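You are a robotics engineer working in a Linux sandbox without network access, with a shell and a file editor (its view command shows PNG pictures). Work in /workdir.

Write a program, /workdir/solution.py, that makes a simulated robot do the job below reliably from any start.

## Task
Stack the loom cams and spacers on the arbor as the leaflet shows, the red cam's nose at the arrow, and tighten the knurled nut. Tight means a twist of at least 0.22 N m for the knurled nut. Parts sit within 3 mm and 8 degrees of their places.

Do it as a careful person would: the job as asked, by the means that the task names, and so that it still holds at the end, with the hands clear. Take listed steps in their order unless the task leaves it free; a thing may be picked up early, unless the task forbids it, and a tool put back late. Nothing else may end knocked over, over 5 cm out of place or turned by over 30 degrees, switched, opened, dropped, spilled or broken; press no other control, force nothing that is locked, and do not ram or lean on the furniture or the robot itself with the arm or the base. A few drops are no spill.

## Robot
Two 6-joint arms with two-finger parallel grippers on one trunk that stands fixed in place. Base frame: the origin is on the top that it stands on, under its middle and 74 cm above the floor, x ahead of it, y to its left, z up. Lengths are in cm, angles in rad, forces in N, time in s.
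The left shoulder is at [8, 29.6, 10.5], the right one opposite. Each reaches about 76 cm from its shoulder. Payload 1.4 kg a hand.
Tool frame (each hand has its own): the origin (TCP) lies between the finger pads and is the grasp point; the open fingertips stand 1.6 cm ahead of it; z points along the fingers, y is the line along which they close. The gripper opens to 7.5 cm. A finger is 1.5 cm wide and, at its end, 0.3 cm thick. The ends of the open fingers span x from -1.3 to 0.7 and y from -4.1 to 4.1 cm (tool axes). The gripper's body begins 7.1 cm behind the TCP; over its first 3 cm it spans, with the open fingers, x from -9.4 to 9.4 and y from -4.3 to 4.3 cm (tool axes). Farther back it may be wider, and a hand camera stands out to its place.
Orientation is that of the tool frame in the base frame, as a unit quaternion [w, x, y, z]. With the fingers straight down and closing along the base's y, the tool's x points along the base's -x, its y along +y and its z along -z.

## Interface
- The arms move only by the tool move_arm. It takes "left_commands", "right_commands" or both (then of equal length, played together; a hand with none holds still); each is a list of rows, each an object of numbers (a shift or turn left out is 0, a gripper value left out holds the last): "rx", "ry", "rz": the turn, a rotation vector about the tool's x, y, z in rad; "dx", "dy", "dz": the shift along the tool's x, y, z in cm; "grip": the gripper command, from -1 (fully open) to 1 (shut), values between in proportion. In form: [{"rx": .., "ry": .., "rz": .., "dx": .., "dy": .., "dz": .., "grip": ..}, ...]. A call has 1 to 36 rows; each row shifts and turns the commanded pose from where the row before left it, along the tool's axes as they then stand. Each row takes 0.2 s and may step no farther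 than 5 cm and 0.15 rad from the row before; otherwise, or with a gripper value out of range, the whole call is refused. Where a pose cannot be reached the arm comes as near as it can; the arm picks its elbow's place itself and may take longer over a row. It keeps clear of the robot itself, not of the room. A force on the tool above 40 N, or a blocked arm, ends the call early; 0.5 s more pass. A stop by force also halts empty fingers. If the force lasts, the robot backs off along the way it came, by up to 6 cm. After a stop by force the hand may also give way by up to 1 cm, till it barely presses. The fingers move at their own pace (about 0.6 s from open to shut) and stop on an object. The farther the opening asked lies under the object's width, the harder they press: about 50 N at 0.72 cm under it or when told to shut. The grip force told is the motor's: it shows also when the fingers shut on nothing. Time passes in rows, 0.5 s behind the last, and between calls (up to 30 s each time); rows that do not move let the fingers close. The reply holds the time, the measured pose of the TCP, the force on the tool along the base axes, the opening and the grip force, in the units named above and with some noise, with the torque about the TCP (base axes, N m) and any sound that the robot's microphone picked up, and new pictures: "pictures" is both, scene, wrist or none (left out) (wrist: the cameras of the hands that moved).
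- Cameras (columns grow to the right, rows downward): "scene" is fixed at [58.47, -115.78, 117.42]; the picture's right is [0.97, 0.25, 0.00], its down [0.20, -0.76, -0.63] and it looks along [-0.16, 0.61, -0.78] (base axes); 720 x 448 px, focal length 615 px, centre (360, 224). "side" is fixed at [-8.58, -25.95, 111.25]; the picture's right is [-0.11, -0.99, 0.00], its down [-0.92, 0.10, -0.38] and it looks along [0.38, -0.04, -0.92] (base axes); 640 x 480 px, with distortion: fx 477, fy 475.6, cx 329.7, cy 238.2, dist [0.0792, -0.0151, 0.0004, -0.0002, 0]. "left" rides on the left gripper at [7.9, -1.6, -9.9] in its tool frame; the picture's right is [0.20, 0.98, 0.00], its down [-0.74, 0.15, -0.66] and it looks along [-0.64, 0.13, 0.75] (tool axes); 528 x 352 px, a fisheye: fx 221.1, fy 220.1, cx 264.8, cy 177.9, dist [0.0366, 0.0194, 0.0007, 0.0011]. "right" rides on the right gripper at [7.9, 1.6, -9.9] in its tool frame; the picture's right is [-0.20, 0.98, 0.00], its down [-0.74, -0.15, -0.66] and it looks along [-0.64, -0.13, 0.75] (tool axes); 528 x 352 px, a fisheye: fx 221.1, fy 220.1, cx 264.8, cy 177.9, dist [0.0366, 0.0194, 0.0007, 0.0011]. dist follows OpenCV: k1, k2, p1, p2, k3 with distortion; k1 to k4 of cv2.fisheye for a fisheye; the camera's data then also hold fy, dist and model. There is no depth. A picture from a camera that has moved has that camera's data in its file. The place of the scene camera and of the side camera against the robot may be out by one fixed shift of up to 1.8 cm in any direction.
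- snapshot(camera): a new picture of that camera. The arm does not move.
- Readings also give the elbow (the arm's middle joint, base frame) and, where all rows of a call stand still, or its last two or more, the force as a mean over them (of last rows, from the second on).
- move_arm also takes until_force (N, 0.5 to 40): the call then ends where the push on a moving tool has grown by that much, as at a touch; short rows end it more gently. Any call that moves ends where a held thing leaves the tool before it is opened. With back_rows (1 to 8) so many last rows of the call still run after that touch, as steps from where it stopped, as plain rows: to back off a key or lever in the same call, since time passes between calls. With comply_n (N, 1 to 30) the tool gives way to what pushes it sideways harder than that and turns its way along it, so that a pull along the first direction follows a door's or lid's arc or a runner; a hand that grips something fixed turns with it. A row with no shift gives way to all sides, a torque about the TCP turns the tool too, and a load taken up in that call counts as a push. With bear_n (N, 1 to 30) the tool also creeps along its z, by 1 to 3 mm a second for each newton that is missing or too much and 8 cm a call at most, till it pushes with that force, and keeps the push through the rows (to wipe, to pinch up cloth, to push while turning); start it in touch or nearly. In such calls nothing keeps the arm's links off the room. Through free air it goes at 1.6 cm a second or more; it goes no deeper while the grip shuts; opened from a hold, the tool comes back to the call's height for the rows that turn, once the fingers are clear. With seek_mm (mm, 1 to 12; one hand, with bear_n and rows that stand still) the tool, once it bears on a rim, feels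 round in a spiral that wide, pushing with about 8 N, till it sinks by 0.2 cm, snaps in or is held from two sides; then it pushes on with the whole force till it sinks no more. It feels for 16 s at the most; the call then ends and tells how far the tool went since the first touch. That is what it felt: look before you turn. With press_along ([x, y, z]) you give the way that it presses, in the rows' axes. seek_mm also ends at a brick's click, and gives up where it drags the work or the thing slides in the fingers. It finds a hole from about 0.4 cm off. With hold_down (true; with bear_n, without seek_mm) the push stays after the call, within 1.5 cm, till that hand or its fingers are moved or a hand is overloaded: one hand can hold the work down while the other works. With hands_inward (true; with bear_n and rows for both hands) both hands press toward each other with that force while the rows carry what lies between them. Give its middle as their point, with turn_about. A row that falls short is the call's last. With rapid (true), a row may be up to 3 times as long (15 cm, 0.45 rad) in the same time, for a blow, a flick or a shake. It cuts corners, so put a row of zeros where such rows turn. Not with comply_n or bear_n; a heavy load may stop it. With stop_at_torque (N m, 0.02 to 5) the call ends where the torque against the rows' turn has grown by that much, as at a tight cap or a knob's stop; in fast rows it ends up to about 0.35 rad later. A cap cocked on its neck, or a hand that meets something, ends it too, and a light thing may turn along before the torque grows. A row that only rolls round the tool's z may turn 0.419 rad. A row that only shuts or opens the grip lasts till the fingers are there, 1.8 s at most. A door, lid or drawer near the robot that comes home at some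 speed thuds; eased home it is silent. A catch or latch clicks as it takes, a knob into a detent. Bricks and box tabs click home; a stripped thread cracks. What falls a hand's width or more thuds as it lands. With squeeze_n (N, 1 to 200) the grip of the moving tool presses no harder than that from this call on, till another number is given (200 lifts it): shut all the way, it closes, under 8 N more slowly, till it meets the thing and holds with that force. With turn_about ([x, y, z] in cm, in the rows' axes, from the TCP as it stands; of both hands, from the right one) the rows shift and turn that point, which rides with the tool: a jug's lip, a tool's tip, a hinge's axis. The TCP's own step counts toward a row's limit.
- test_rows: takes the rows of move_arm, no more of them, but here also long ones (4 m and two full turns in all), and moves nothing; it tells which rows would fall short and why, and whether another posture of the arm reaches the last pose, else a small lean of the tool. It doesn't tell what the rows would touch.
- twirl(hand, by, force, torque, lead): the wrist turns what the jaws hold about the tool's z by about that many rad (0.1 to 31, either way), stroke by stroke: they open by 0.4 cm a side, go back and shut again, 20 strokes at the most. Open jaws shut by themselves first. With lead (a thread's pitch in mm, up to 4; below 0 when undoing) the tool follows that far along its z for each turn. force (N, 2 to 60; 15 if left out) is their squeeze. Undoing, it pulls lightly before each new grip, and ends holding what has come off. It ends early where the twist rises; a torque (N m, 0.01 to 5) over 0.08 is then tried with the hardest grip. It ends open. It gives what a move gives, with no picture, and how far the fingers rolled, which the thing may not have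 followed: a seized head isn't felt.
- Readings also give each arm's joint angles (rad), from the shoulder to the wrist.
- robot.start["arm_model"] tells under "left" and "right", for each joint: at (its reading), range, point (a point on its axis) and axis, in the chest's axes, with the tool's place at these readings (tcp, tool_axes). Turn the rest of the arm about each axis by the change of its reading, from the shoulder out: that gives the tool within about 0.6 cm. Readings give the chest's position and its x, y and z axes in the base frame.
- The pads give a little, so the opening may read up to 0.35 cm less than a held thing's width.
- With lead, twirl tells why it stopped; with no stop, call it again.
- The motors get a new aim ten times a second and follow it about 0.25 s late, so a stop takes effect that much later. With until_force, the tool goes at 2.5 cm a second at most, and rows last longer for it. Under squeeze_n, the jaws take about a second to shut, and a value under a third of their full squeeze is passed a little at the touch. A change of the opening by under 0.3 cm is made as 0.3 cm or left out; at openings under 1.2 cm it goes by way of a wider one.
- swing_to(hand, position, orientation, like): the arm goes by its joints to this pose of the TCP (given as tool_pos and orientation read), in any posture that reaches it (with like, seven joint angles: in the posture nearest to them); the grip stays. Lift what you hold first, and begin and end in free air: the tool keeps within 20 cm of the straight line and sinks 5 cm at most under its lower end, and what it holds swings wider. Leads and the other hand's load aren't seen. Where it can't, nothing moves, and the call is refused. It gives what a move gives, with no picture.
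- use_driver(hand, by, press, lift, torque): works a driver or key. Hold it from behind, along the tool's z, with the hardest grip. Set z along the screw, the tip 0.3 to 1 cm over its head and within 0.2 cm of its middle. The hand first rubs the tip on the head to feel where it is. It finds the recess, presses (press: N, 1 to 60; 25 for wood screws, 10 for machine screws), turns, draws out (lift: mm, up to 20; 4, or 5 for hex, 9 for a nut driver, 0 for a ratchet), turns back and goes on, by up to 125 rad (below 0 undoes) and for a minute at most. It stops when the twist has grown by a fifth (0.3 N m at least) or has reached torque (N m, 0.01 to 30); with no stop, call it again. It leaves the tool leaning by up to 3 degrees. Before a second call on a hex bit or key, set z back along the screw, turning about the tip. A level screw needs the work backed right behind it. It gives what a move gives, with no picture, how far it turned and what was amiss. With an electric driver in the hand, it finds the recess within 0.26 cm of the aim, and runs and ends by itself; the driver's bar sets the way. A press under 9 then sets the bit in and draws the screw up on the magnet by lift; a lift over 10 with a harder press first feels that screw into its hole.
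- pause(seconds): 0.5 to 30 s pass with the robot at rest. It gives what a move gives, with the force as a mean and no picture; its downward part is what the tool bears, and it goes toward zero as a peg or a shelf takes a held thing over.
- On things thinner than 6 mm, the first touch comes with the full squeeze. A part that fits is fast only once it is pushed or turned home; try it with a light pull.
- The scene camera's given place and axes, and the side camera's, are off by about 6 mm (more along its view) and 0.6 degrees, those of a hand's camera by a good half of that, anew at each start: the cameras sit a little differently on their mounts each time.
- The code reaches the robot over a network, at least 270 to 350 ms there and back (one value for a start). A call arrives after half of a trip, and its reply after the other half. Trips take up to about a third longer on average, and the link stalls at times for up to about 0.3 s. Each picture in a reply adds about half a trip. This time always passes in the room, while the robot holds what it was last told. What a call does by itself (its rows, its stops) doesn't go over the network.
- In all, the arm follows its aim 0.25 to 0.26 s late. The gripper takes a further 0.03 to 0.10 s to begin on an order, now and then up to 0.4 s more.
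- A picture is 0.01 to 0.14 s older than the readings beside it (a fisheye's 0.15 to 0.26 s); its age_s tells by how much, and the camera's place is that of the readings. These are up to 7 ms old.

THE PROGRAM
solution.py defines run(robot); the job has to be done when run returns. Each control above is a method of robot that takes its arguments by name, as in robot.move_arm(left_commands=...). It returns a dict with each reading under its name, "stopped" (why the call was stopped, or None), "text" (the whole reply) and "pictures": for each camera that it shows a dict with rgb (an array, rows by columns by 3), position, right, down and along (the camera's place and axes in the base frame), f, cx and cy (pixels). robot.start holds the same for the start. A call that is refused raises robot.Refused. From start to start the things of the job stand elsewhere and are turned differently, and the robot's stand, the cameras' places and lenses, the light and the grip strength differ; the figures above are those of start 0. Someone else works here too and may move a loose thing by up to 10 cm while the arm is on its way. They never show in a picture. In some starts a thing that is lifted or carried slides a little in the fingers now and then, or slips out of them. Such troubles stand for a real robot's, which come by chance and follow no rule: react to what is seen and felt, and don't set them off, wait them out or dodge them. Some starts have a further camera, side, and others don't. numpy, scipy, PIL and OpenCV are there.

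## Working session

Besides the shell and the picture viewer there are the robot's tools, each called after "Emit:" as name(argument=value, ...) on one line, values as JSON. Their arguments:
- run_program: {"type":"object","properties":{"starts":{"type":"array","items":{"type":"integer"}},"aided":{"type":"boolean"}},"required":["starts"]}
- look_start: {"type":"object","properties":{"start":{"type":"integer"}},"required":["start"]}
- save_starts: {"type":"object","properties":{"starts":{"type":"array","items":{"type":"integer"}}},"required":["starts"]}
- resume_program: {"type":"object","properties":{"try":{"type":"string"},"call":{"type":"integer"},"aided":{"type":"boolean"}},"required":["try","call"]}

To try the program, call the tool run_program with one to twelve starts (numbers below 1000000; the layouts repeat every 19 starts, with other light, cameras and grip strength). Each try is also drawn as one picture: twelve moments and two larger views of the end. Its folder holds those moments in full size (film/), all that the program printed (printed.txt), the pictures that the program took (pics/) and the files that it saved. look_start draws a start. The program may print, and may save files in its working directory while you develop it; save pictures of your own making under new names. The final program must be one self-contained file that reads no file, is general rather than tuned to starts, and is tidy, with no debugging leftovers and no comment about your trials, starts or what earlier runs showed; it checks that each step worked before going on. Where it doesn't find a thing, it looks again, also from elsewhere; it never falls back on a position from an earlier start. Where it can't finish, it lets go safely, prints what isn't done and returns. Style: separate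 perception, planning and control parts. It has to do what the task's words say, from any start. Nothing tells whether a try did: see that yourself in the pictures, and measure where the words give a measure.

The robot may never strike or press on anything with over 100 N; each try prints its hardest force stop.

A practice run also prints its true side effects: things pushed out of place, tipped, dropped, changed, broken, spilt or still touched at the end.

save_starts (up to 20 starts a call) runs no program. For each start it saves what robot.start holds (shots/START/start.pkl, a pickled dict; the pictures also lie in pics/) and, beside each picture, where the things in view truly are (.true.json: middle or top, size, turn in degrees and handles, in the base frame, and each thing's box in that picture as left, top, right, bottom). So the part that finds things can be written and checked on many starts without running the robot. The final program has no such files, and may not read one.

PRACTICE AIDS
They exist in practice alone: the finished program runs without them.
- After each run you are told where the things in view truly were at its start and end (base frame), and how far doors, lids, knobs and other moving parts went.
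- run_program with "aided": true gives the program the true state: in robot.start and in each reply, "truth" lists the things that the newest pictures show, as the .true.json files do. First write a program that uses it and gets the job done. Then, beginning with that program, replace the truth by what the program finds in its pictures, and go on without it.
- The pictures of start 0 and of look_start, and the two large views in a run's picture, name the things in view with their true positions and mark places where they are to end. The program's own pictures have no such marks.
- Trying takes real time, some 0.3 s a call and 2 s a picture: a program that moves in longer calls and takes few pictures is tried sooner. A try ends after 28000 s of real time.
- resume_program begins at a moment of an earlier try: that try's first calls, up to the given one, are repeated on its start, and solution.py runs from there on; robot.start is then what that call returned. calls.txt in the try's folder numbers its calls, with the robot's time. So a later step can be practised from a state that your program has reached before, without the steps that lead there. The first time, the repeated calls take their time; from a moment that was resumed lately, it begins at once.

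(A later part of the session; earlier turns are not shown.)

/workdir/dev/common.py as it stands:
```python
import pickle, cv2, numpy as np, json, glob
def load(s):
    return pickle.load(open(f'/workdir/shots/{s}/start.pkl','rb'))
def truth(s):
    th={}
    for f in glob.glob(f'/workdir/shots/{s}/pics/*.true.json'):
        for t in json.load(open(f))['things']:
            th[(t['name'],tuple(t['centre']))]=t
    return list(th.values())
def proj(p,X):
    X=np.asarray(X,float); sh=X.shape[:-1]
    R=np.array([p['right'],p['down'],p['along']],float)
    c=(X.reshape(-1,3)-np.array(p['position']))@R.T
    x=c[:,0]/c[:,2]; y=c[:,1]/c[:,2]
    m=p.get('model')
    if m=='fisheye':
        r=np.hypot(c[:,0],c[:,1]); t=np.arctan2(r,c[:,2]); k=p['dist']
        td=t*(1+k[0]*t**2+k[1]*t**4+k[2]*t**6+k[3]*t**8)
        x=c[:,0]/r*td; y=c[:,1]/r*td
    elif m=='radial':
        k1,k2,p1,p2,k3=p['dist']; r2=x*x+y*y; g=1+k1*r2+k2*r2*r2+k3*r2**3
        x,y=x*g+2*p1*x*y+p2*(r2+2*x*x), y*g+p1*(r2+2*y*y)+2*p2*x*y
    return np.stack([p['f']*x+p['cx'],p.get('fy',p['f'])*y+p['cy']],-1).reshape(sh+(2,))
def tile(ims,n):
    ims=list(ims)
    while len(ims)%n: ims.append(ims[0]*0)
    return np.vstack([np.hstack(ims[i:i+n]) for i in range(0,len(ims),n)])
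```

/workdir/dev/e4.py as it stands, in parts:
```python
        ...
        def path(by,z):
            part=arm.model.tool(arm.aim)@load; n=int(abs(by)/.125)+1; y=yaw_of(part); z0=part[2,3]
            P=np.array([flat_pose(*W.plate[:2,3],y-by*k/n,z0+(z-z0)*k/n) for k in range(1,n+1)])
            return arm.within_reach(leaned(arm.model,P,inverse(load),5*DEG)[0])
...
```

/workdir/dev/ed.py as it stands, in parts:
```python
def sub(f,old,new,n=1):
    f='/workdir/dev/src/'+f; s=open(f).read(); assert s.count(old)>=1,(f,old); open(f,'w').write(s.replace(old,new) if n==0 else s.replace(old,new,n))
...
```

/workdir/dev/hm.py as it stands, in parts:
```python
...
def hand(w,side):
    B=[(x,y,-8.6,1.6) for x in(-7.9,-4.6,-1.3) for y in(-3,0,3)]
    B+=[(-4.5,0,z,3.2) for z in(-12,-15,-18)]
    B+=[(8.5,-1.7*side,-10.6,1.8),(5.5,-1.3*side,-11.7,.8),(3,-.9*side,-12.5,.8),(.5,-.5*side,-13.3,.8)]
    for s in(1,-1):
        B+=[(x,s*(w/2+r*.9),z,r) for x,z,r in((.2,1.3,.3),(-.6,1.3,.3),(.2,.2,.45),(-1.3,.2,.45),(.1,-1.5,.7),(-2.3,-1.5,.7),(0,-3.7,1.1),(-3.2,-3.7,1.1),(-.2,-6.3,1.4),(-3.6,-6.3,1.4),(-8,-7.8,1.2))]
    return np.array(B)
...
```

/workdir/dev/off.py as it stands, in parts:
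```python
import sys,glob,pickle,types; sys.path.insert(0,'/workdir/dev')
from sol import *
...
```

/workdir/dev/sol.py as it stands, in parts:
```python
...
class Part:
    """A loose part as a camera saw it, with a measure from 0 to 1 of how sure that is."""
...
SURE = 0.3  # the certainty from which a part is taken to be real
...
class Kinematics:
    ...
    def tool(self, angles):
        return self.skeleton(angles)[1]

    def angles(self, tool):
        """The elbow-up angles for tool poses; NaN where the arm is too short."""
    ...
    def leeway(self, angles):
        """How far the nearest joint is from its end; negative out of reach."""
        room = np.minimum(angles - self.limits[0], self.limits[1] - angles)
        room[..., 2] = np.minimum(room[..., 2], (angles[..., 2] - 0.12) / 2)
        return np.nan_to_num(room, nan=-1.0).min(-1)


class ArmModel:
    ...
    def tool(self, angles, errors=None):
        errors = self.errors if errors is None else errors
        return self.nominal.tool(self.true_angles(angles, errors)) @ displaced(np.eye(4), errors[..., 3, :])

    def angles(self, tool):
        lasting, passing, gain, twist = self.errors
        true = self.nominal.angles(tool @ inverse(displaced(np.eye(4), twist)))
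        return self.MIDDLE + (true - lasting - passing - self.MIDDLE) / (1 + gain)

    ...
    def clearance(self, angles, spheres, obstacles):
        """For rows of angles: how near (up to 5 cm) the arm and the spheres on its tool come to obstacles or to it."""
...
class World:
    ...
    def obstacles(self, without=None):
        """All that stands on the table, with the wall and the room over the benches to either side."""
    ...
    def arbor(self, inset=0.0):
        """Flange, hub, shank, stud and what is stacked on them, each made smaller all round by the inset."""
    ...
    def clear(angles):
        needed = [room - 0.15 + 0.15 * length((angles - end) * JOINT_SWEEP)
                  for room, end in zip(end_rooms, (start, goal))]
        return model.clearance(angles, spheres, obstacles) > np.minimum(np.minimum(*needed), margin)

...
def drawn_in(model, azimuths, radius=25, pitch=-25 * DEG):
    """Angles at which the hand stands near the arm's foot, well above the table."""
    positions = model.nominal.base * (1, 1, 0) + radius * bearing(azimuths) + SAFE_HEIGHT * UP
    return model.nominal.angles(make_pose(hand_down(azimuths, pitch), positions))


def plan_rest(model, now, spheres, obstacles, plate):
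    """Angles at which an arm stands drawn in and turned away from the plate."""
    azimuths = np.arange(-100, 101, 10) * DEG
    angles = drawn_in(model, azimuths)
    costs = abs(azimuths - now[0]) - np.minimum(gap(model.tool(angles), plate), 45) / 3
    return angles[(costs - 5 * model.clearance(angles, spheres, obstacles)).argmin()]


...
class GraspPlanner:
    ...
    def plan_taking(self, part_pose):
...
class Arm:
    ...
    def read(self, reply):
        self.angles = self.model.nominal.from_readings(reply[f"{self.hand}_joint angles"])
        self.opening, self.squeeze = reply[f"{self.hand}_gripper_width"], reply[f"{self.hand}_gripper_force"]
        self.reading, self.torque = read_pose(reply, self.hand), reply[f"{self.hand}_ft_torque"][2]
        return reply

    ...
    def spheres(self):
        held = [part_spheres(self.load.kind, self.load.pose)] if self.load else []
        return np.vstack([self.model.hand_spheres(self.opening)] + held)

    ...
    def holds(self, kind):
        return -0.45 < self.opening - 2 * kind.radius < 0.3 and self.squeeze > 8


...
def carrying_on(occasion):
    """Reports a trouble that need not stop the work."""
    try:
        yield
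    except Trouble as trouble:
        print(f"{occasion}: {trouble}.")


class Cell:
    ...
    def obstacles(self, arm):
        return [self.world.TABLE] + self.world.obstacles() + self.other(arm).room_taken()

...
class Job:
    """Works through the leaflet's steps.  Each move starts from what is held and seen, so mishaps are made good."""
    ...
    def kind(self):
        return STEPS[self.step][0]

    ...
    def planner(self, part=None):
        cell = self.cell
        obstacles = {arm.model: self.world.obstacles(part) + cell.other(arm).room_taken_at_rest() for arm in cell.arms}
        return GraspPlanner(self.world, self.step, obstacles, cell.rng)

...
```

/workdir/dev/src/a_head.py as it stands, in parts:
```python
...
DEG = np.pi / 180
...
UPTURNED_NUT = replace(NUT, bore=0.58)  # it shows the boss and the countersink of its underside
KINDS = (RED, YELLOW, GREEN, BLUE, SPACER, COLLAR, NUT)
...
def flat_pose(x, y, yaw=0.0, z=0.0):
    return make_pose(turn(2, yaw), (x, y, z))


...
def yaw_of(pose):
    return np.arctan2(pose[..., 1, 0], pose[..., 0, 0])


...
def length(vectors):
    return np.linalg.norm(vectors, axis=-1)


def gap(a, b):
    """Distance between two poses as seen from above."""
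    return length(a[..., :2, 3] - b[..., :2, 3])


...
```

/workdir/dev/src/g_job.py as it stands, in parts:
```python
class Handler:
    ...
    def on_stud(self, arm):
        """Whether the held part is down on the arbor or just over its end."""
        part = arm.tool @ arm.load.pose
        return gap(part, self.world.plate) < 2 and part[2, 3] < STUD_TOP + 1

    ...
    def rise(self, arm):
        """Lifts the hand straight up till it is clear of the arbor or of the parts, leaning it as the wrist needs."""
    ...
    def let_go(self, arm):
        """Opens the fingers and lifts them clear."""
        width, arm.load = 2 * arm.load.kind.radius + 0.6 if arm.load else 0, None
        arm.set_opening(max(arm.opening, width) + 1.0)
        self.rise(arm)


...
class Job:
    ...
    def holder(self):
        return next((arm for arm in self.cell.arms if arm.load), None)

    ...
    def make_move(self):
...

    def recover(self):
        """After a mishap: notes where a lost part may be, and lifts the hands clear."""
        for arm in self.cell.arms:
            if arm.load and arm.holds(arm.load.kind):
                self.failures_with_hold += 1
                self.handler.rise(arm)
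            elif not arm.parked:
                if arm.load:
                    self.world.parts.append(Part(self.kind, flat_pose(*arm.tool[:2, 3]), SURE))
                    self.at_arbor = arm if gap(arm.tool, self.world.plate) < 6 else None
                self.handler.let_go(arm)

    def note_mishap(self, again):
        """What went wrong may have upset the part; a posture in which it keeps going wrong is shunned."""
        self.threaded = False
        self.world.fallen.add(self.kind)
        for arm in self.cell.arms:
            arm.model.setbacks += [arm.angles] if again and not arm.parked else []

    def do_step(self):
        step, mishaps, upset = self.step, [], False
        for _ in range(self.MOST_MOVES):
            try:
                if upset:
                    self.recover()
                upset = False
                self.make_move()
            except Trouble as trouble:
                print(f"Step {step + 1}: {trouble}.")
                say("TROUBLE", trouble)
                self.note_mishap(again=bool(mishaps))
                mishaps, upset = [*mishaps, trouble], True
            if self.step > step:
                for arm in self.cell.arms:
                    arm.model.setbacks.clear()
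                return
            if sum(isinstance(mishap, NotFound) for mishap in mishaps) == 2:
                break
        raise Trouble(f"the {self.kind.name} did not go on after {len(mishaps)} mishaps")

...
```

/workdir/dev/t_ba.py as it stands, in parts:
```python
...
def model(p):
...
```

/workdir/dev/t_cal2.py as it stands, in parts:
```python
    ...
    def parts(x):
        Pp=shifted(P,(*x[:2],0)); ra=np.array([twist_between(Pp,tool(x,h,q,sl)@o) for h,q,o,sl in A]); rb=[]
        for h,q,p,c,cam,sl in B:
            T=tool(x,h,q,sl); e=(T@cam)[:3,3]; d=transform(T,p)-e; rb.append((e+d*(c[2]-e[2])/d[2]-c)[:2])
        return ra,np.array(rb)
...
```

```bash
cd /workdir; cat dev/src/a_head.py; cat runs/037_start57013/printed.txt | head -50; sed -n 95,135p runs/037_start57013/calls.txt | cut -c1-220
```

```text
"""Stack the loom cams and spacers on the arbor as the leaflet shows and tighten the knurled nut.

The file has three parts.  PERCEPTION finds the base plate, the leaflet and the loose parts by fitting their
outlines to the pictures.  PLANNING holds the arm kinematics, the obstacles and the choice of grasps and paths.
CONTROL drives the soft arms by feedback and works through the leaflet's steps, checking each of them.

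Lengths are in cm and angles in rad.  A pose is a 4 x 4 matrix.  A part's frame lies in its underside, on its
bore's axis, with x towards a cam's nose.  The plate's frame lies on the table, under the arbor, with x along
the arrow.
"""
import copy
import itertools
from contextlib import contextmanager
from dataclasses import astuple, dataclass, field, replace

import cv2
import numpy as np
from scipy.ndimage import gaussian_filter1d, maximum_filter
from scipy.sparse.csgraph import dijkstra
from scipy.spatial import ConvexHull
from scipy.spatial.transform import Rotation

DEG = np.pi / 180
UP = np.array([0, 0, 1.0])
HANDS = ("left", "right")


@dataclass(frozen=True)
class Kind:
    """A sort of part: radius of its round body, height, radius (or half width) of its bore."""
    name: str
    radius: float
    height: float
    bore: float
    is_cam: bool = False


RED, YELLOW, GREEN, BLUE = (Kind(f"{colour} cam", 2.3, 1.2, 0.82, is_cam=True)
                            for colour in ("red", "yellow", "green", "blue"))
SPACER = Kind("spacer", 1.7, 1.2, 1.08)
COLLAR = Kind("thrust collar", 2.1, 1.0, 1.07)
NUT = Kind("knurled nut", 1.75, 1.8, 0.5)
UPTURNED_NUT = replace(NUT, bore=0.58)  # it shows the boss and the countersink of its underside
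KINDS = (RED, YELLOW, GREEN, BLUE, SPACER, COLLAR, NUT)
NOSE_CENTRE, NOSE_RADIUS = 3.53, 1.15
FLANK = np.arccos((RED.radius - NOSE_RADIUS) / NOSE_CENTRE)  # the bearing that a cam's straight flank faces
BOSS_RADIUS = 1.42

# The leaflet's steps from the bottom up, with each cam's nose counted anticlockwise from the arrow.
STEPS = ((RED, 0), (SPACER, 0), (YELLOW, 90 * DEG), (SPACER, 0), (GREEN, 180 * DEG), (SPACER, 0),
         (BLUE, 270 * DEG), (COLLAR, 0), (NUT, 0))

PLATE_HALF, PLATE_TOP = (8.415, 5.43), 1.4
HUB_TOP, SHANK_HALF, SHANK_TOP, STUD_TOP = 3.0, 0.7, 12.2, 14.0
LEAFLET_HALF, LEAFLET_HEIGHT, LEAFLET_LEAN = (21, 9.65), 26.5, 30 * DEG
FINGERTIP, FULL_OPENING = 1.6, 7.5


class Trouble(Exception):
    """A step did not work out; the message says what was seen or felt."""


class NotFound(Trouble):
    """A search of the whole bench did not turn up the part."""


# ======================================================================================================================
# Geometry
# ======================================================================================================================

def turn(axis, angle):
    """Rotation matrices about a coordinate axis (0, 1 or 2), for one angle or an array of them."""
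    angle = np.asarray(angle, float)
    i, j = (axis + 1) % 3, (axis + 2) % 3
    matrix = np.zeros(angle.shape + (3, 3))
    matrix[..., axis, axis] = 1
    matrix[..., i, i] = matrix[..., j, j] = np.cos(angle)
    matrix[..., j, i] = np.sin(angle)
    matrix[..., i, j] = -np.sin(angle)
    return matrix


def make_pose(rotation, position):
    rotation = np.asarray(rotation, float)
    pose = np.zeros(rotation.shape[:-2] + (4, 4))
    pose[..., :3, :3], pose[..., :3, 3], pose[..., 3, 3] = rotation, position, 1
    return pose


def flat_pose(x, y, yaw=0.0, z=0.0):
    return make_pose(turn(2, yaw), (x, y, z))


def inverse(pose):
    return np.linalg.inv(pose)


def read_pose(readings, hand):
    w, x, y, z = readings[f"{hand}_orientation"]
    return make_pose(Rotation.from_quat([x, y, z, w]).as_matrix(), readings[f"{hand}_tool_pos"])


def transform(pose, points):
    return np.asarray(points, float) @ np.swapaxes(pose[..., :3, :3], -1, -2) + (
        pose[..., None, :3, 3] if pose.ndim > 2 else pose[:3, 3])


def shifted(pose, offset):
    moved = pose.copy()
    moved[..., :3, 3] += offset
    return moved


def raised(pose, height):
    return shifted(pose, (0, 0, height))


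def displaced(pose, twist):
    """The pose shifted by twist[:3] and turned about its own origin by twist[3:], both along the outer axes."""
    twist = np.asarray(twist, float)
    rotation = Rotation.from_rotvec(twist[..., 3:].reshape(-1, 3)).as_matrix().reshape(twist.shape[:-1] + (3, 3))
    return make_pose(rotation @ pose[..., :3, :3], pose[..., :3, 3] + twist[..., :3])


def twist_between(start, end):
    """The twist for which displaced(start, twist) is end."""
    rotation = Rotation.from_matrix(end[..., :3, :3] @ np.swapaxes(start[..., :3, :3], -1, -2))
    return np.concatenate([end[..., :3, 3] - start[..., :3, 3], rotation.as_rotvec()], -1)


def yaw_of(pose):
    return np.arctan2(pose[..., 1, 0], pose[..., 0, 0])


def tilt_of(pose):
    return np.arccos(np.clip(pose[..., 2, 2], -1, 1))


def length(vectors):
    return np.linalg.norm(vectors, axis=-1)


def gap(a, b):
    """Distance between two poses as seen from above."""
    return length(a[..., :2, 3] - b[..., :2, 3])


def bearing(angle):
    angle = np.asarray(angle, float)
    return np.stack([np.cos(angle), np.sin(angle), 0 * angle], -1)


def arc(radius, z=0.0, centre=(0, 0), start=0.0, end=2 * np.pi, pieces=32):
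    return radius * bearing(np.linspace(start, end, pieces + 1)) + (*centre, z)


def rectangle(left, right, front, back, z=0.0):
    return np.array([(right, front, z), (right, back, z), (left, back, z), (left, front, z), (right, front, z)])


def prism(foot, height):
    return np.vstack([foot, foot + (0, 0, height)])


def rod(start, end, radius):
    """Corner points round a rod with rounded ends."""
    start, axis = np.asarray(start, float), np.subtract(end, start)
    ring = arc(1.04 * radius, pieces=10)
    corners = np.vstack([prism(ring, length(axis)), prism(0.5 * ring - (0, 0, radius), length(axis) + 2 * radius)])
    return start + Rotation.align_vectors([axis], [(0, 0, 1)])[0].apply(corners)


class Solid:
    """The convex hull of some points, as an obstacle or as a thing that hides others."""

    def __init__(self, corners):
        planes = np.unique(ConvexHull(corners).equations.round(6), axis=0)
        self.normals, self.offsets = planes[:, :3].T, planes[:, 3]
        self.low, self.high = np.min(corners, 0), np.max(corners, 0)

    def grown(self, margin):
        solid = copy.copy(self)
        solid.offsets, solid.low, solid.high = self.offsets - margin, self.low - margin, self.high + margin
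        return solid

    def distance(self, points):
        """Never more than the true distance; negative inside."""
        return (points @ self.normals + self.offsets).max(-1)

    def hides(self, eye, points, margin):
        """Whether the solid, grown by the margin, lies between the eye and each point."""
        rays, middle = points - eye, (self.low + self.high) / 2 - eye
        slack = middle @ middle - (length(self.high - self.low) / 2 + margin) ** 2
        hidden = (rays @ middle) ** 2 > slack * np.einsum("...i,...i", rays, rays)
        height, rate = eye @ self.normals + self.offsets - margin, rays[hidden] @ self.normals + 1e-9
        shares = -height / rate
        hidden[hidden] = shares.max(-1, where=rate < 0, initial=0) < shares.min(-1, where=rate > 0, initial=1)
        return hidden
Step 3: the left arm stopped short: out of reach.
Step 3: the left arm stopped short: out of reach.
Step 3: the left arm stopped short: out of reach.
Step 3: the left arm stopped short: out of reach.
Step 3: the left arm stopped short: out of reach.
Step 3: the left arm stopped short: out of reach.
Step 3: the left arm stopped short: out of reach.
Step 3: the left arm stopped short: out of reach.
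Step 3: the left arm stopped short: out of reach.
Step 3: the left arm stopped short: out of reach.
Step 3: the left arm stopped short: out of reach.
Step 3: the left arm stopped short: out of reach.
Step 3: the left arm stopped short: out of reach.
Step 3: the left arm stopped short: out of reach.
Step 3: the left arm stopped short: out of reach.
Step 3: the left arm stopped short: out of reach.
Step 3: the left arm stopped short: out of reach.
Step 3: the left arm stopped short: out of reach.
Step 3: the left arm stopped short: out of reach.
Step 3: the left arm stopped short: out of reach.
Step 3: the left arm stopped short: out of reach.
Step 3: the left arm stopped short: out of reach.
Step 3: the left arm stopped short: out of reach.
Step 3: the left arm stopped short: out of reach.
Step 3: the left arm stopped short: out of reach.
Step 3: the left arm stopped short: out of reach.
Step 3: the left arm stopped short: out of reach.
Step 3: the left arm stopped short: out of reach.
Step 3: the left arm stopped short: out of reach.
Step 3: the left arm stopped short: out of reach.
Stopped: the yellow cam did not go on after 30 mishaps.  Not done: yellow cam, spacer, green cam, spacer, blue cam, thrust collar, knurled nut.
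On drawing back: the left arm stopped short: out of reach.
On drawing back: the left arm stopped short: out of reach.
On drawing back: the left arm stopped short: out of reach.
95 252.5 s move_arm
96 254.0 s move_arm
97 256.0 s move_arm
98 257.6 s move_arm
99 259.3 s move_arm
100 259.7 s snapshot
101 268.5 s move_arm
102 273.7 s move_arm
103 280.0 s move_arm
104 280.4 s snapshot
105 282.5 s move_arm
106 288.8 s move_arm
107 297.0 s move_arm
108 304.6 s move_arm
109 306.0 s move_arm
110 307.1 s move_arm
111 308.4 s move_arm
112 309.5 s move_arm
113 310.7 s move_arm
114 311.9 s move_arm
115 313.1 s move_arm
116 314.2 s move_arm
117 315.5 s move_arm
118 316.6 s move_arm
119 317.9 s move_arm
120 318.9 s move_arm
121 320.2 s move_arm
122 321.3 s move_arm
123 322.6 s move_arm
124 323.6 s move_arm
125 324.9 s move_arm
126 325.9 s move_arm
127 327.2 s move_arm
128 328.3 s move_arm
129 329.6 s move_arm
130 330.7 s move_arm
131 331.9 s move_arm
132 333.1 s move_arm
133 334.4 s move_arm
134 335.4 s move_arm
135 336.8 s move_arm
```

```bash
cd /workdir/dev; export OMP_NUM_THREADS=1 OPENBLAS_NUM_THREADS=1; cat ed.py off.py build.py e3.py; python - <<'E'
import sys; sys.path.insert(0,'/workdir/dev')
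from ed import sub
sub('g_job.py','''    def recover(self):
        """After a mishap: notes where a lost part may be, and lifts the hands clear."""
        for arm in self.cell.arms:
            if arm.load and arm.holds(arm.load.kind):
                self.failures_with_hold += 1
                self.handler.rise(arm)
            elif not arm.parked:
                if arm.load:
                    self.world.parts.append(Part(self.kind, flat_pose(*arm.tool[:2, 3]), SURE))
                    self.at_arbor = arm if gap(arm.tool, self.world.plate) < 6 else None
                self.handler.let_go(arm)
''','''    def lift_clear(self, arm, stuck):
        """Lifts a hand clear of the work, and notes where a part may be that is lost or stays stuck on the arbor."""
        if arm.load and arm.holds(arm.load.kind) and not (stuck and self.handler.on_stud(arm)):
            self.handler.rise(arm)
        elif not arm.parked:
            if arm.load:
                self.world.parts.append(Part(self.kind, flat_pose(*arm.tool[:2, 3]), SURE))
                self.at_arbor = arm if gap(arm.tool, self.world.plate) < 6 else None
            self.handler.let_go(arm)

    def recover(self):
        """After a mishap the hands rise as far as they will go; the next move is planned from there."""
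        for arm in self.cell.arms:
            for failures in range(4):
                with carrying_on("On lifting a hand clear"):
                    self.lift_clear(arm, stuck=failures >= 2)
                    break
        self.failures_with_hold += self.holder() is not None
''')
sub('g_job.py','''        step, mishaps, upset = self.step, [], False
        for _ in range(self.MOST_MOVES):
            try:
                if upset:
                    self.recover()
                upset = False
                self.make_move()
            except Trouble as trouble:
                print(f"Step {step + 1}: {trouble}.")
                say("TROUBLE", trouble)
                self.note_mishap(again=bool(mishaps))
                mishaps, upset = [*mishaps, trouble], True
''','''        step, mishaps = self.step, []
        for _ in range(self.MOST_MOVES):
            try:
                self.make_move()
            except Trouble as trouble:
                print(f"Step {step + 1}: {trouble}.")
                say("TROUBLE", trouble)
                self.note_mishap(again=bool(mishaps))
                mishaps.append(trouble)
                self.recover()
''')
E
cd /workdir; python dev/build.py; python dev/lint.py; cd dev; (python t_berth.py 0 > /tmp/b0.txt &  python t_berth.py 1 > /tmp/b1.txt; wait); cat /tmp/b0.txt /tmp/b1.txt
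```

```text
def sub(f,old,new,n=1):
    f='/workdir/dev/src/'+f; s=open(f).read(); assert s.count(old)>=1,(f,old); open(f,'w').write(s.replace(old,new) if n==0 else s.replace(old,new,n))
def cut(f,a,b,new):
    f='/workdir/dev/src/'+f; s=open(f).read(); i=s.index(a); j=s.index(b,i) if b else len(s); open(f,'w').write(s[:i]+new+s[j:])
import sys,glob,pickle,types; sys.path.insert(0,'/workdir/dev')
from sol import *
import sol
from vw import loadlog
from common import tile
np.set_printoptions(precision=2,suppress=True,linewidth=200)
sol.say=lambda *a,**k:None
class Off:
    def __init__(s,run):
        s.run=run; s.log,s.N=loadlog(run); s.J=Job(types.SimpleNamespace(start=s.log[0][2]))
        s.lines=open((glob.glob(f'/workdir/runs/{run}/say.txt')+glob.glob(f'/workdir/runs/{run}*/say.txt'))[0]).read().split('\n')
    def at(s,call,k=None):
        J=s.J; W=J.world; S=[n for n in (s.N if k is None else s.N[:k]) if n[1]=='state' and n[0]<=call][-1][2]; pp=lambda p:None if p is None else Part((*KINDS,UPTURNED_NUT)[p[0]],*p[1:])
        W.plate,W.leaflet,W.parts,W.stack=S['plate'],S['leaflet'],[pp(p) for p in S['parts']],[KINDS[k] for k in S['stack']]; J.cell.calibration.covariance=S['cov'].copy(); J.cell.fixed_poses=S['fixed']
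        last=[r for _,_,r in s.log[:call+1] if 'left_joint angles' in r][-1]
        for a,x in zip(J.cell.arms,S['arms']):
            a.model.errors,a.model.mount,a.play,a.slack,a.aim,a.rest,a.load=x['errors'].copy(),x['mount'],x['play'],x['slack'],x['aim'],x['rest'],pp(x['load']); a.read(last)
        j=call
        while not s.log[j][2].get('pictures'): j-=1
        cam,pic=list(s.log[j][2]['pictures'].items())[0]; s.truth=s.log[j][2].get('truth'); s.arm=J.cell.arm(cam) if cam in HANDS else None
        return J.cell.view(cam,pic)
    def views(s,what):
        plans={int(l.split()[0]):l.split()[3] for l in s.lines if ' plan ' in l}
        for k,n in enumerate(s.N):
            if n[1]=='view' and n[2].split()[2]==what:
                ks=[c for c in plans if c<=n[0]]; yield (plans[max(ks)] if ks else None),n,s.at(n[0],k)
def overlay(view,shows,crop=40,size=220,text=''):
    sc=size/(2*crop); im=cv2.resize(np.ascontiguousarray(view.lens['rgb'][:,:,::-1]),None,fx=sc,fy=sc,interpolation=cv2.INTER_CUBIC); c=None
    for O,pose in shows:
        P=transform(pose,O.seen_from(transform(inverse(pose),view.eye))); U=view.project(P); c=U.mean(0) if c is None else c
        for u in U[view.sees(P)]:
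            x,y=np.round((u+.5)*sc-.5).astype(int)
            if 0<=x<im.shape[1]-1 and 0<=y<im.shape[0]-1: im[y:y+2,x:x+2]=(255,0,255)
    im=cv2.getRectSubPix(im,(size,size),tuple(map(float,c*sc))); cv2.putText(im,text,(3,12),0,.4,(0,0,255)); return im
import glob,sys,ast
def source(): return ''.join(open(f).read() for f in sorted(glob.glob('/workdir/dev/src/*.py')))
def strip(s):
    drop=set()
    for n in ast.walk(ast.parse(s)):
        if isinstance(n,ast.Expr) and isinstance(n.value,ast.Call) and getattr(n.value.func,'id','')=='say': drop|=set(range(n.lineno,n.end_lineno+1))
    return ''.join(l for i,l in enumerate(s.splitlines(True),1) if i not in drop)
if __name__=='__main__':
    s=source(); open('/workdir/dev/sol.py','w').write(s); open('/workdir/dev/final.py','w').write(strip(s))
    if len(sys.argv)>1:
        extra=''.join('\n\n'+open(f).read() for f in sys.argv[1:] if f!='final')
        open('/workdir/solution.py','w').write(strip(s) if sys.argv[1]=='final' else s+extra)
real_run=run; real_init=Job.__init__
def init(s,robot):
    global JOB
    real_init(s,robot); JOB=s
Job.__init__=init
def run(robot):
    R=Recorder(robot)
    try: real_run(R)
    except Exception: print(traceback.format_exc()[-600:])
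    print('calls',len(R.log)); R.save()
once: ['__add__']
undefined: {'trouble', 'refusal'}
2076 lines; 0 long []
030_start100 5 rest [50, -30] [[50, -30], [50, -30]]
030_start102 7 rest [100, 0] [[100, 0], [100, 0]]
     yellow cam [21.72 -9.52] [(1.8, 'l', 0, 16, False), (4.5, 'r', 0, 16, True)]
030_start104 9 rest [60, -20] [[70, -20], [70, -20]]
030_start106 11 rest [70, -20] [[70, -20], [70, -20]]
030_start108 13 rest [100, 20] [[100, 20], [100, 20]]
     knurled nut [ 18.21 -13.28] [(1.8, 'l', 0, -15, False), (4.8, 'r', 0, -165, True)]
030_start110 15 rest [70, -20] [[60, -20], [60, -20]]
031_start112 17 rest [80, -10] [[70, -20], [70, -20]]
031_start114 0 rest [-20, -100] [[-10, -100], [-10, -100]]
     spacer [31.52  6.64] [(0.9, 'r', 0, 150, False), (4.7, 'r', 24, 120, False)]
031_start116 2 rest [80, -10] [[70, -10], [70, -10]]
031_start118 4 rest [50, -30] [[50, -30], [50, -30]]
031_start123 9 rest [60, -20] [[70, -20], [70, -20]]
031_start127 13 rest [100, 20] [[100, 20], [100, 20]]
     knurled nut [ 18.56 -13.15] [(1.8, 'l', 0, -15, False), (4.8, 'r', 0, -165, True)]
032_start2090 0 rest [-20, -100] [[-20, -100], [-20, -100]]
     spacer [31.49  6.76] [(0.9, 'r', 0, 150, False), (4.2, 'r', 24, 120, False)]
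032_start2092 2 rest [70, -10] [[70, -10], [70, -10]]
032_start2094 4 rest [50, -30] [[50, -30], [50, -30]]
032_start2096 6 rest [100, 10] [[100, 50], [100, 40]]
032_start2103 13 rest [100, 20] [[100, 40], [100, 20]]
     knurled nut [ 18.21 -13.11] [(1.7, 'l', 0, -15, False), (4.8, 'r', 0, -150, True)]
032_start2107 17 rest [70, -20] [[70, -20], [70, -20]]
034_start13 13 rest [100, 20] [[100, 40], [100, 20]]
     knurled nut [ 17.73 -13.06] [(1.6, 'l', 0, -15, False), (4.8, 'r', 0, -165, True)]
034_start16 16 rest [70, -10] [[60, -20], [60, -20]]
034_start3005 3 rest [100, 20] [[100, 30], [100, 30]]
     yellow cam [21.56 -8.61] [(0.9, 'l', 0, 164, False), (4.4, 'r', 0, -16, True)]
     knurled nut [22.14 -7.2 ] [(0.2, 'l', 0, -150, False), (4.3, 'r', 0, -120, True)]
034_start3015 13 rest [100, 80] [[100, 40], [100, 20]]
     yellow cam [19.89  0.9 ] [(4.9, 'r', 0, 164, True), (5.4, 'r', 0, 164, True)]
     yellow cam [23.08  4.54] [(0.9, 'l', 0, -164, False), (5.1, 'r', 0, -164, True)]
     thrust collar [-0.06 13.88] [(2.4, 'l', 12, 150, False), (8.1, 'r', 12, 150, True)]
030_start101 6 rest [100, 30] [[100, 80], [100, 40]]
     thrust collar [  5.22 -10.43] [(0.5, 'l', 0, 180, False), (0.9, 'l', 0, -165, False)]
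030_start103 8 rest [100, 0] [[100, 0], [100, 0]]
030_start105 10 rest [70, -10] [[70, -20], [70, -20]]
030_start107 12 rest [100, 0] [[100, 0], [100, 0]]
030_start109 14 rest [70, -20] [[70, -20], [70, -20]]
030_start111 16 rest [60, -20] [[60, -20], [60, -20]]
031_start113 18 rest [50, -30] [[50, -30], [50, -30]]
031_start115 1 rest [100, 0] [[90, 0], [90, 0]]
031_start117 3 rest [100, 20] [[100, 30], [100, 30]]
     yellow cam [21.43 -8.47] [(1.0, 'l', 0, 164, False), (4.4, 'r', 0, 16, True)]
     knurled nut [24.34 -6.68] [(0.2, 'l', 0, -150, False), (4.3, 'r', 0, -60, True)]
031_start120 6 rest [100, 40] [[100, 50], [100, 40]]
     thrust collar [  5.16 -10.74] [(0.5, 'l', 0, 180, False), (1.4, 'l', 0, 15, False)]
     thrust collar [  5.16 -10.66] [(0.5, 'l', 0, 180, False), (1.1, 'l', 0, 15, False)]
     thrust collar [  5.42 -10.65] [(0.5, 'l', 0, 180, False), (1.1, 'l', 0, 15, False)]
     thrust collar [  5.45 -10.46] [(0.6, 'l', 0, 180, False), (1.1, 'l', 0, 15, False)]
     thrust collar [  5.49 -10.34] [(0.5, 'l', 0, 180, False), (1.3, 'l', 0, 15, False)]
031_start124 10 rest [70, -20] [[70, -20], [70, -20]]
031_start128 14 rest [70, -20] [[70, -20], [70, -20]]
032_start2091 1 rest [100, 0] [[90, 0], [90, 0]]
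032_start2093 3 rest [100, 20] [[100, 30], [100, 30]]
     yellow cam [21.22 -8.02] [(0.8, 'l', 0, 164, False), (4.4, 'r', 0, 16, True)]
     yellow cam [21.33 -7.84] [(0.6, 'l', 0, 164, False), (4.4, 'r', 0, 16, True)]
     yellow cam [21.31 -8.35] [(0.7, 'l', 0, 164, False), (4.4, 'r', 0, 16, True)]
     knurled nut [26.93 -4.99] [(0.2, 'l', 0, -135, False), (1.1, 'l', 0, -135, False)]
032_start2095 5 rest [50, -30] [[50, -30], [50, -30]]
032_start2099 9 rest [70, -20] [[70, -20], [70, -20]]
032_start2105 15 rest [70, -20] [[60, -20], [60, -20]]
032_start2108 18 rest [50, -30] [[50, -30], [50, -30]]
034_start14 14 rest [70, -20] [[70, -20], [70, -20]]
034_start3004 2 rest [90, -10] [[70, -10], [70, -10]]
034_start3008 6 rest [100, 50] [[100, 80], [100, 40]]
     thrust collar [  5.26 -10.28] [(1.3, 'l', -12, 150, False), (1.6, 'l', 0, 15, False)]
     knurled nut [16.72  3.54] [(0.5, 'l', 0, -150, False), (2.9, 'l', 0, 0, False)]
034_start36 17 rest [80, -10] [[70, -20], [70, -20]]
```

```bash
cd /workdir/dev; export OMP_NUM_THREADS=1 OPENBLAS_NUM_THREADS=1; cat > t_rest2.py <<'E'
from off import *
import os
for run in ['034_start3015','031_start120','031_start117','030_start102','031_start114','030_start100']:
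    d='/workdir/runs/'+run; log,N=pickle.load(open(d+'/log.pkl','rb'))
    J=Job(types.SimpleNamespace(start=log[0][2])); W=J.world
    S=[n for n in N if n[1]=='state' and n[0]<=60][-1][2]
    W.plate,W.leaflet=S['plate'],S['leaflet']; W.leaflet_trust=1.7
    print(run,int(run.split('start')[1])%19,'plate',W.plate[:2,3],round(yaw_of(W.plate)/DEG),'leaflet',W.leaflet[:2,3])
    names=['mast']*4+['plate','wall','benchL','benchR','leaflet']+['arbor']*4
    for a in J.cell.arms:
        az=np.arange(-100,101,10)*DEG; ang=drawn_in(a.model,az)
        R=np.array([a.model.clearance(ang,a.spheres(),[o]) for o in W.obstacles()])
        print('  ',a.hand,round(a.angles[0]/DEG),' '.join(f"{round(z/DEG)}:{R[:,i].min():.0f}{names[R[:,i].argmin()][:6] if R[:,i].min()<4.9 else ''}" for i,z in enumerate(az)))
E
python t_rest2.py; ls /workdir/runs/037_start57013/ /workdir/runs/037_start57013/film
```

```text
034_start3015 13 plate [33.45 22.3 ] -136 leaflet [55.32  3.14]
   left -1 -100:-1mast -90:3mast -80:5 -70:5 -60:5 -50:5 -40:5 -30:5 -20:5 -10:5 0:5 10:5 20:5 30:5 40:5 50:5 60:5 70:5 80:5 90:5 100:5
   right 11 -100:-7benchR -90:-7benchR -80:-4benchR -70:-5wall -60:-6wall -50:-6wall -40:-6wall -30:-6wall -20:-5wall -10:-3wall 0:-0wall 10:3wall 20:5 30:5 40:5 50:5 60:5 70:5 80:5 90:3mast 100:-1mast
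031_start120 6 plate [32.09 22.9 ] -135 leaflet [50.73 -3.74]
   left 0 -100:-1mast -90:3mast -80:5 -70:5 -60:5 -50:5 -40:5 -30:5 -20:5 -10:5 0:5 10:5 20:5 30:5 40:5 50:5 60:5 70:5 80:5 90:5 100:5
   right 1 -100:-7benchR -90:-7benchR -80:-4benchR -70:-5wall -60:-6wall -50:-6wall -40:-6wall -30:-6wall -20:-5wall -10:-4wall 0:-1wall 10:2wall 20:4leafle 30:4leafle 40:5 50:5 60:5 70:5 80:5 90:3mast 100:-1mast
031_start117 3 plate [30.   23.04] -136 leaflet [59.18  8.15]
   left 58 -100:-1mast -90:3mast -80:5 -70:5 -60:5 -50:5 -40:5 -30:5 -20:5 -10:5 0:5 10:5 20:5 30:5 40:5 50:5 60:5 70:5 80:5 90:5 100:5
   right 11 -100:-7benchR -90:-5benchR -80:-6wall -70:-8wall -60:-8wall -50:-8wall -40:-8wall -30:-8wall -20:-7wall -10:-6wall 0:-3wall 10:0wall 20:4wall 30:5 40:5 50:5 60:5 70:5 80:5 90:3mast 100:-1mast
030_start102 7 plate [22.01 14.38] -89 leaflet [55.47 17.82]
   left -1 -100:-1mast -90:3mast -80:5 -70:5 -60:5 -50:5 -40:5 -30:5 -20:5 -10:5 0:5 10:5 20:5 30:5 40:5 50:5 60:5 70:5 80:5 90:5 100:5
   right 1 -100:-1benchR -90:-1benchR -80:-1benchR -70:-1benchR -60:-0benchR -50:1benchR -40:3benchR -30:5benchR -20:5 -10:5 0:5 10:5 20:5 30:5 40:5 50:5 60:5 70:5 80:5 90:3mast 100:-1mast
031_start114 0 plate [ 34.75 -24.43] -46 leaflet [62.27 -6.13]
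   left -11 -100:-1mast -90:3mast -80:4benchL -70:3benchL -60:3benchL -50:3benchL -40:3benchL -30:3benchL -20:4benchL -10:4wall 0:1wall 10:-2wall 20:-4wall 30:-4wall 40:-4wall 50:-4wall 60:-4wall 70:-5benchL 80:-7benchL 90:-7benchL 100:-7benchL
   right -62 -100:5 -90:5 -80:5 -70:5 -60:5 -50:5 -40:5 -30:5 -20:5 -10:5 0:5 10:5 20:5 30:5 40:5 50:5 60:5 70:5 80:5 90:3mast 100:-1mast
030_start100 5 plate [26.48  3.9 ] -90 leaflet [60.47  2.4 ]
   left -1 -100:-1mast -90:3mast -80:5 -70:5 -60:5 -50:5 -40:5 -30:5 -20:5 -10:5 0:5 10:5 20:5 30:5 40:5 50:5 60:5 70:5 80:5 90:5 100:5
   right 1 -100:5benchR -90:5 -80:5benchR -70:5 -60:5 -50:5 -40:5 -30:5 -20:5 -10:5 0:5 10:5 20:5 30:5 40:5 50:5 60:5 70:5 80:5 90:3mast 100:-1mast
/workdir/runs/037_start57013/:
calls.txt
film
film.png
pics
printed.txt
solution.py

/workdir/runs/037_start57013/film:
00_0s.png
01_29s.png
02_50s.png
03_88s.png
04_107s.png
05_136s.png
06_161s.png
07_191s.png
08_225s.png
09_289s.png
10_339s.png
11_381s.png
```

```bash
cd /workdir/dev; export OMP_NUM_THREADS=1 OPENBLAS_NUM_THREADS=1; cat > t_rest3.py <<'E'
from off import *
import os
real=sol.drawn_in
opts=[(25,-25),(22,-17),(22,-25),(19,-17)]
runs=['034_start3015','031_start120','031_start117','030_start102','031_start114','032_start2103','034_start3008','034_start3005']
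for run in runs[int(sys.argv[1])::2]:
    d='/workdir/runs/'+run; log,N=pickle.load(open(d+'/log.pkl','rb')); lines=open(d+'/say.txt').read().split('\n')
    J=Job(types.SimpleNamespace(start=log[0][2])); W=J.world; pp=lambda p:None if p is None else Part((*KINDS,UPTURNED_NUT)[p[0]],*p[1:]); rests=None
    for l in lines:
        if ' plan ' not in l: continue
        call=int(l.split()[0]); S=[n for n in N if n[1]=='state' and n[0]<=call][-1][2]
        W.plate,W.leaflet,W.parts,W.stack=S['plate'],S['leaflet'],[pp(p) for p in S['parts']],[KINDS[k] for k in S['stack']]; W.leaflet_trust=1.7
        for a,x in zip(J.cell.arms,S['arms']): a.model.errors,a.model.mount,a.rest=x['errors'].copy(),x['mount'],x['rest']
        if rests is None:
            rests=[]
            for r,p in opts:
                sol.drawn_in=lambda m,az:real(m,az,r,p*DEG)
                rests.append([plan_rest(a.model,a.rest,a.spheres(),W.obstacles(),W.plate) for a in J.cell.arms])
            print(run,int(run.split('start')[1])%19,[[(round(x[0]/DEG),round(float(a.model.clearance(x[None],a.spheres(),W.obstacles())[0]),1),round(float(a.model.nominal.leeway(x)),2)) for x,a in zip(R,J.cell.arms)] for R in rests],flush=True)
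        xy=np.array(l[l.index('[')+1:l.index(']')].split(),float); part=min([p for p in W.parts if p.kind.name==J.kind.name],key=lambda p:length(p.pose[:3,3]-xy))
        if part.askew or part.kind is UPTURNED_NUT: continue
        out=[]
        for R in rests:
            for a,x in zip(J.cell.arms,R): a.rest=x
            J.cell.rng=np.random.default_rng(0); c,g,spot=J.planner(part).plan_taking(part.pose); out.append((round(float(c),1),g.model.hand[0],round(np.arcsin(g.pose[2,0])/DEG),spot is not None))
        if np.ptp([o[0] for o in out])>0.3 or out[0][0]>4: print('    ',J.kind.name,part.pose[:2,3],out,flush=True)
E
(python t_rest3.py 0 > /tmp/b0.txt &  python t_rest3.py 1 > /tmp/b1.txt; wait); cat /tmp/b0.txt /tmp/b1.txt
```

```text
034_start3015 13 [[(100, 5.0, 0.25), (20, 5.0, 0.25)], [(100, 5.0, 0.09), (20, 5.0, 0.09)], [(100, 5.0, 0.22), (90, 4.6, 0.22)], [(100, 5.0, 0.06), (90, 5.0, 0.06)]]
     yellow cam [19.89  0.9 ] [(0.9, 'l', 0, False), (0.9, 'l', 0, False), (4.9, 'r', 0, True), (4.9, 'r', 0, True)]
     blue cam [39.71 13.38] [(4.2, 'l', 0, False), (4.2, 'l', 0, False), (4.2, 'l', 0, False), (4.2, 'l', 0, False)]
     knurled nut [ 18.38 -13.21] [(4.8, 'r', 0, True), (4.8, 'r', 0, True), (4.9, 'r', 0, True), (4.8, 'r', 0, True)]
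031_start117 3 [[(100, 5.0, 0.25), (30, 5.0, 0.25)], [(100, 5.0, 0.09), (20, 4.9, 0.09)], [(100, 5.0, 0.22), (20, 5.0, 0.22)], [(100, 4.1, 0.06), (20, 5.0, 0.06)]]
     yellow cam [21.43 -8.47] [(4.5, 'r', 0, True), (4.4, 'r', 0, True), (4.4, 'r', 0, True), (4.4, 'r', 0, True)]
     knurled nut [ 21.26 -21.38] [(4.5, 'r', 0, True), (4.5, 'r', 0, True), (4.5, 'r', 0, True), (4.5, 'r', 0, True)]
     knurled nut [24.34 -6.68] [(4.4, 'r', 0, True), (4.3, 'r', 0, True), (4.3, 'r', 0, True), (4.3, 'r', 0, True)]
031_start114 0 [[(-10, 3.7, 0.25), (-100, 5.0, 0.25)], [(-10, 4.0, 0.09), (-100, 5.0, 0.09)], [(0, 2.5, 0.22), (-100, 5.0, 0.22)], [(0, 2.9, 0.06), (-100, 5.0, 0.06)]]
     spacer [31.52  6.64] [(0.9, 'r', 0, False), (0.7, 'r', 0, False), (0.6, 'r', 0, False), (0.6, 'r', 0, False)]
     thrust collar [ 68.41 -39.3 ] [(14.0, 'r', -42, True), (14.0, 'r', -42, True), (14.0, 'r', -42, True), (14.0, 'r', -42, True)]
     knurled nut [ 63.22 -46.28] [(10.6, 'r', -42, True), (10.6, 'r', -42, True), (10.6, 'r', -42, True), (10.6, 'r', -42, True)]
034_start3008 6 [[(100, 5.0, 0.25), (40, 5.0, 0.25)], [(100, 5.0, 0.09), (40, 5.0, 0.09)], [(100, 5.0, 0.22), (20, 4.0, 0.22)], [(100, 5.0, 0.06), (10, 4.6, 0.06)]]
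     spacer [60.2  32.27] [(4.3, 'l', 24, False), (4.3, 'l', 24, False), (4.3, 'l', 24, False), (4.3, 'l', 24, False)]
     thrust collar [  5.26 -10.28] [(1.4, 'l', 0, False), (1.4, 'l', 0, False), (0.5, 'l', 0, False), (0.5, 'l', 0, False)]
031_start120 6 [[(100, 5.0, 0.25), (40, 5.0, 0.25)], [(100, 5.0, 0.09), (40, 5.0, 0.09)], [(100, 5.0, 0.22), (20, 4.0, 0.22)], [(100, 5.0, 0.06), (10, 4.7, 0.06)]]
     spacer [12.67 24.48] [(inf, 'l', 0, False), (inf, 'l', 0, False), (inf, 'l', 0, False), (inf, 'l', 0, False)]
     spacer [60.  32.4] [(4.3, 'l', 24, False), (4.3, 'l', 24, False), (4.3, 'l', 24, False), (4.3, 'l', 24, False)]
     thrust collar [  5.16 -10.74] [(1.4, 'l', 0, False), (1.4, 'l', 0, False), (0.5, 'l', 0, False), (0.5, 'l', 0, False)]
     thrust collar [  5.16 -10.66] [(1.1, 'l', 0, False), (1.1, 'l', 0, False), (0.5, 'l', 0, False), (0.5, 'l', 0, False)]
     thrust collar [  5.42 -10.65] [(1.1, 'l', 0, False), (1.1, 'l', 0, False), (0.5, 'l', 0, False), (0.5, 'l', 0, False)]
     thrust collar [  5.45 -10.46] [(1.1, 'l', 0, False), (1.1, 'l', 0, False), (0.5, 'l', 0, False), (0.5, 'l', 0, False)]
     thrust collar [  5.49 -10.34] [(1.3, 'l', 0, False), (1.3, 'l', 0, False), (0.5, 'l', 0, False), (0.5, 'l', 0, False)]
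030_start102 7 [[(100, 5.0, 0.25), (0, 5.0, 0.25)], [(100, 5.0, 0.09), (-10, 5.0, 0.09)], [(100, 5.0, 0.22), (-10, 5.0, 0.22)], [(100, 5.0, 0.06), (-10, 5.0, 0.06)]]
     yellow cam [21.72 -9.52] [(4.5, 'r', 0, True), (1.8, 'l', 0, False), (1.8, 'l', 0, False), (1.8, 'l', 0, False)]
     knurled nut [ 13.85 -19.85] [(4.7, 'r', 0, True), (4.7, 'r', 0, True), (4.7, 'r', 0, True), (4.7, 'r', 0, True)]
032_start2103 13 [[(100, 5.0, 0.25), (20, 5.0, 0.25)], [(100, 5.0, 0.09), (20, 5.0, 0.09)], [(100, 5.0, 0.22), (20, 3.9, 0.22)], [(100, 5.0, 0.06), (90, 4.8, 0.06)]]
     yellow cam [19.89  0.88] [(0.9, 'l', 0, False), (0.9, 'l', 0, False), (0.9, 'l', 0, False), (4.9, 'r', 0, True)]
     knurled nut [ 18.21 -13.11] [(4.8, 'r', 0, True), (4.8, 'r', 0, True), (4.8, 'r', 0, True), (4.9, 'r', 0, True)]
034_start3005 3 [[(100, 5.0, 0.25), (30, 5.0, 0.25)], [(100, 5.0, 0.09), (20, 5.0, 0.09)], [(100, 5.0, 0.22), (20, 4.4, 0.22)], [(100, 3.9, 0.06), (20, 4.9, 0.06)]]
     yellow cam [21.56 -8.61] [(4.4, 'r', 0, True), (4.4, 'r', 0, True), (4.4, 'r', 0, True), (4.4, 'r', 0, True)]
     knurled nut [ 21.97 -21.7 ] [(4.5, 'r', 0, True), (4.5, 'r', 0, True), (4.5, 'r', 0, True), (4.5, 'r', 0, True)]
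     knurled nut [ 22.08 -21.44] [(4.5, 'r', 0, True), (4.5, 'r', 0, True), (4.5, 'r', 0, True), (4.5, 'r', 0, True)]
     knurled nut [22.14 -7.2 ] [(4.3, 'r', 0, True), (4.3, 'r', 0, True), (4.3, 'r', 0, True), (4.3, 'r', 0, True)]
numpy/_core/_methods.py:235: RuntimeWarning: invalid value encountered in subtract
  return um.subtract(
```

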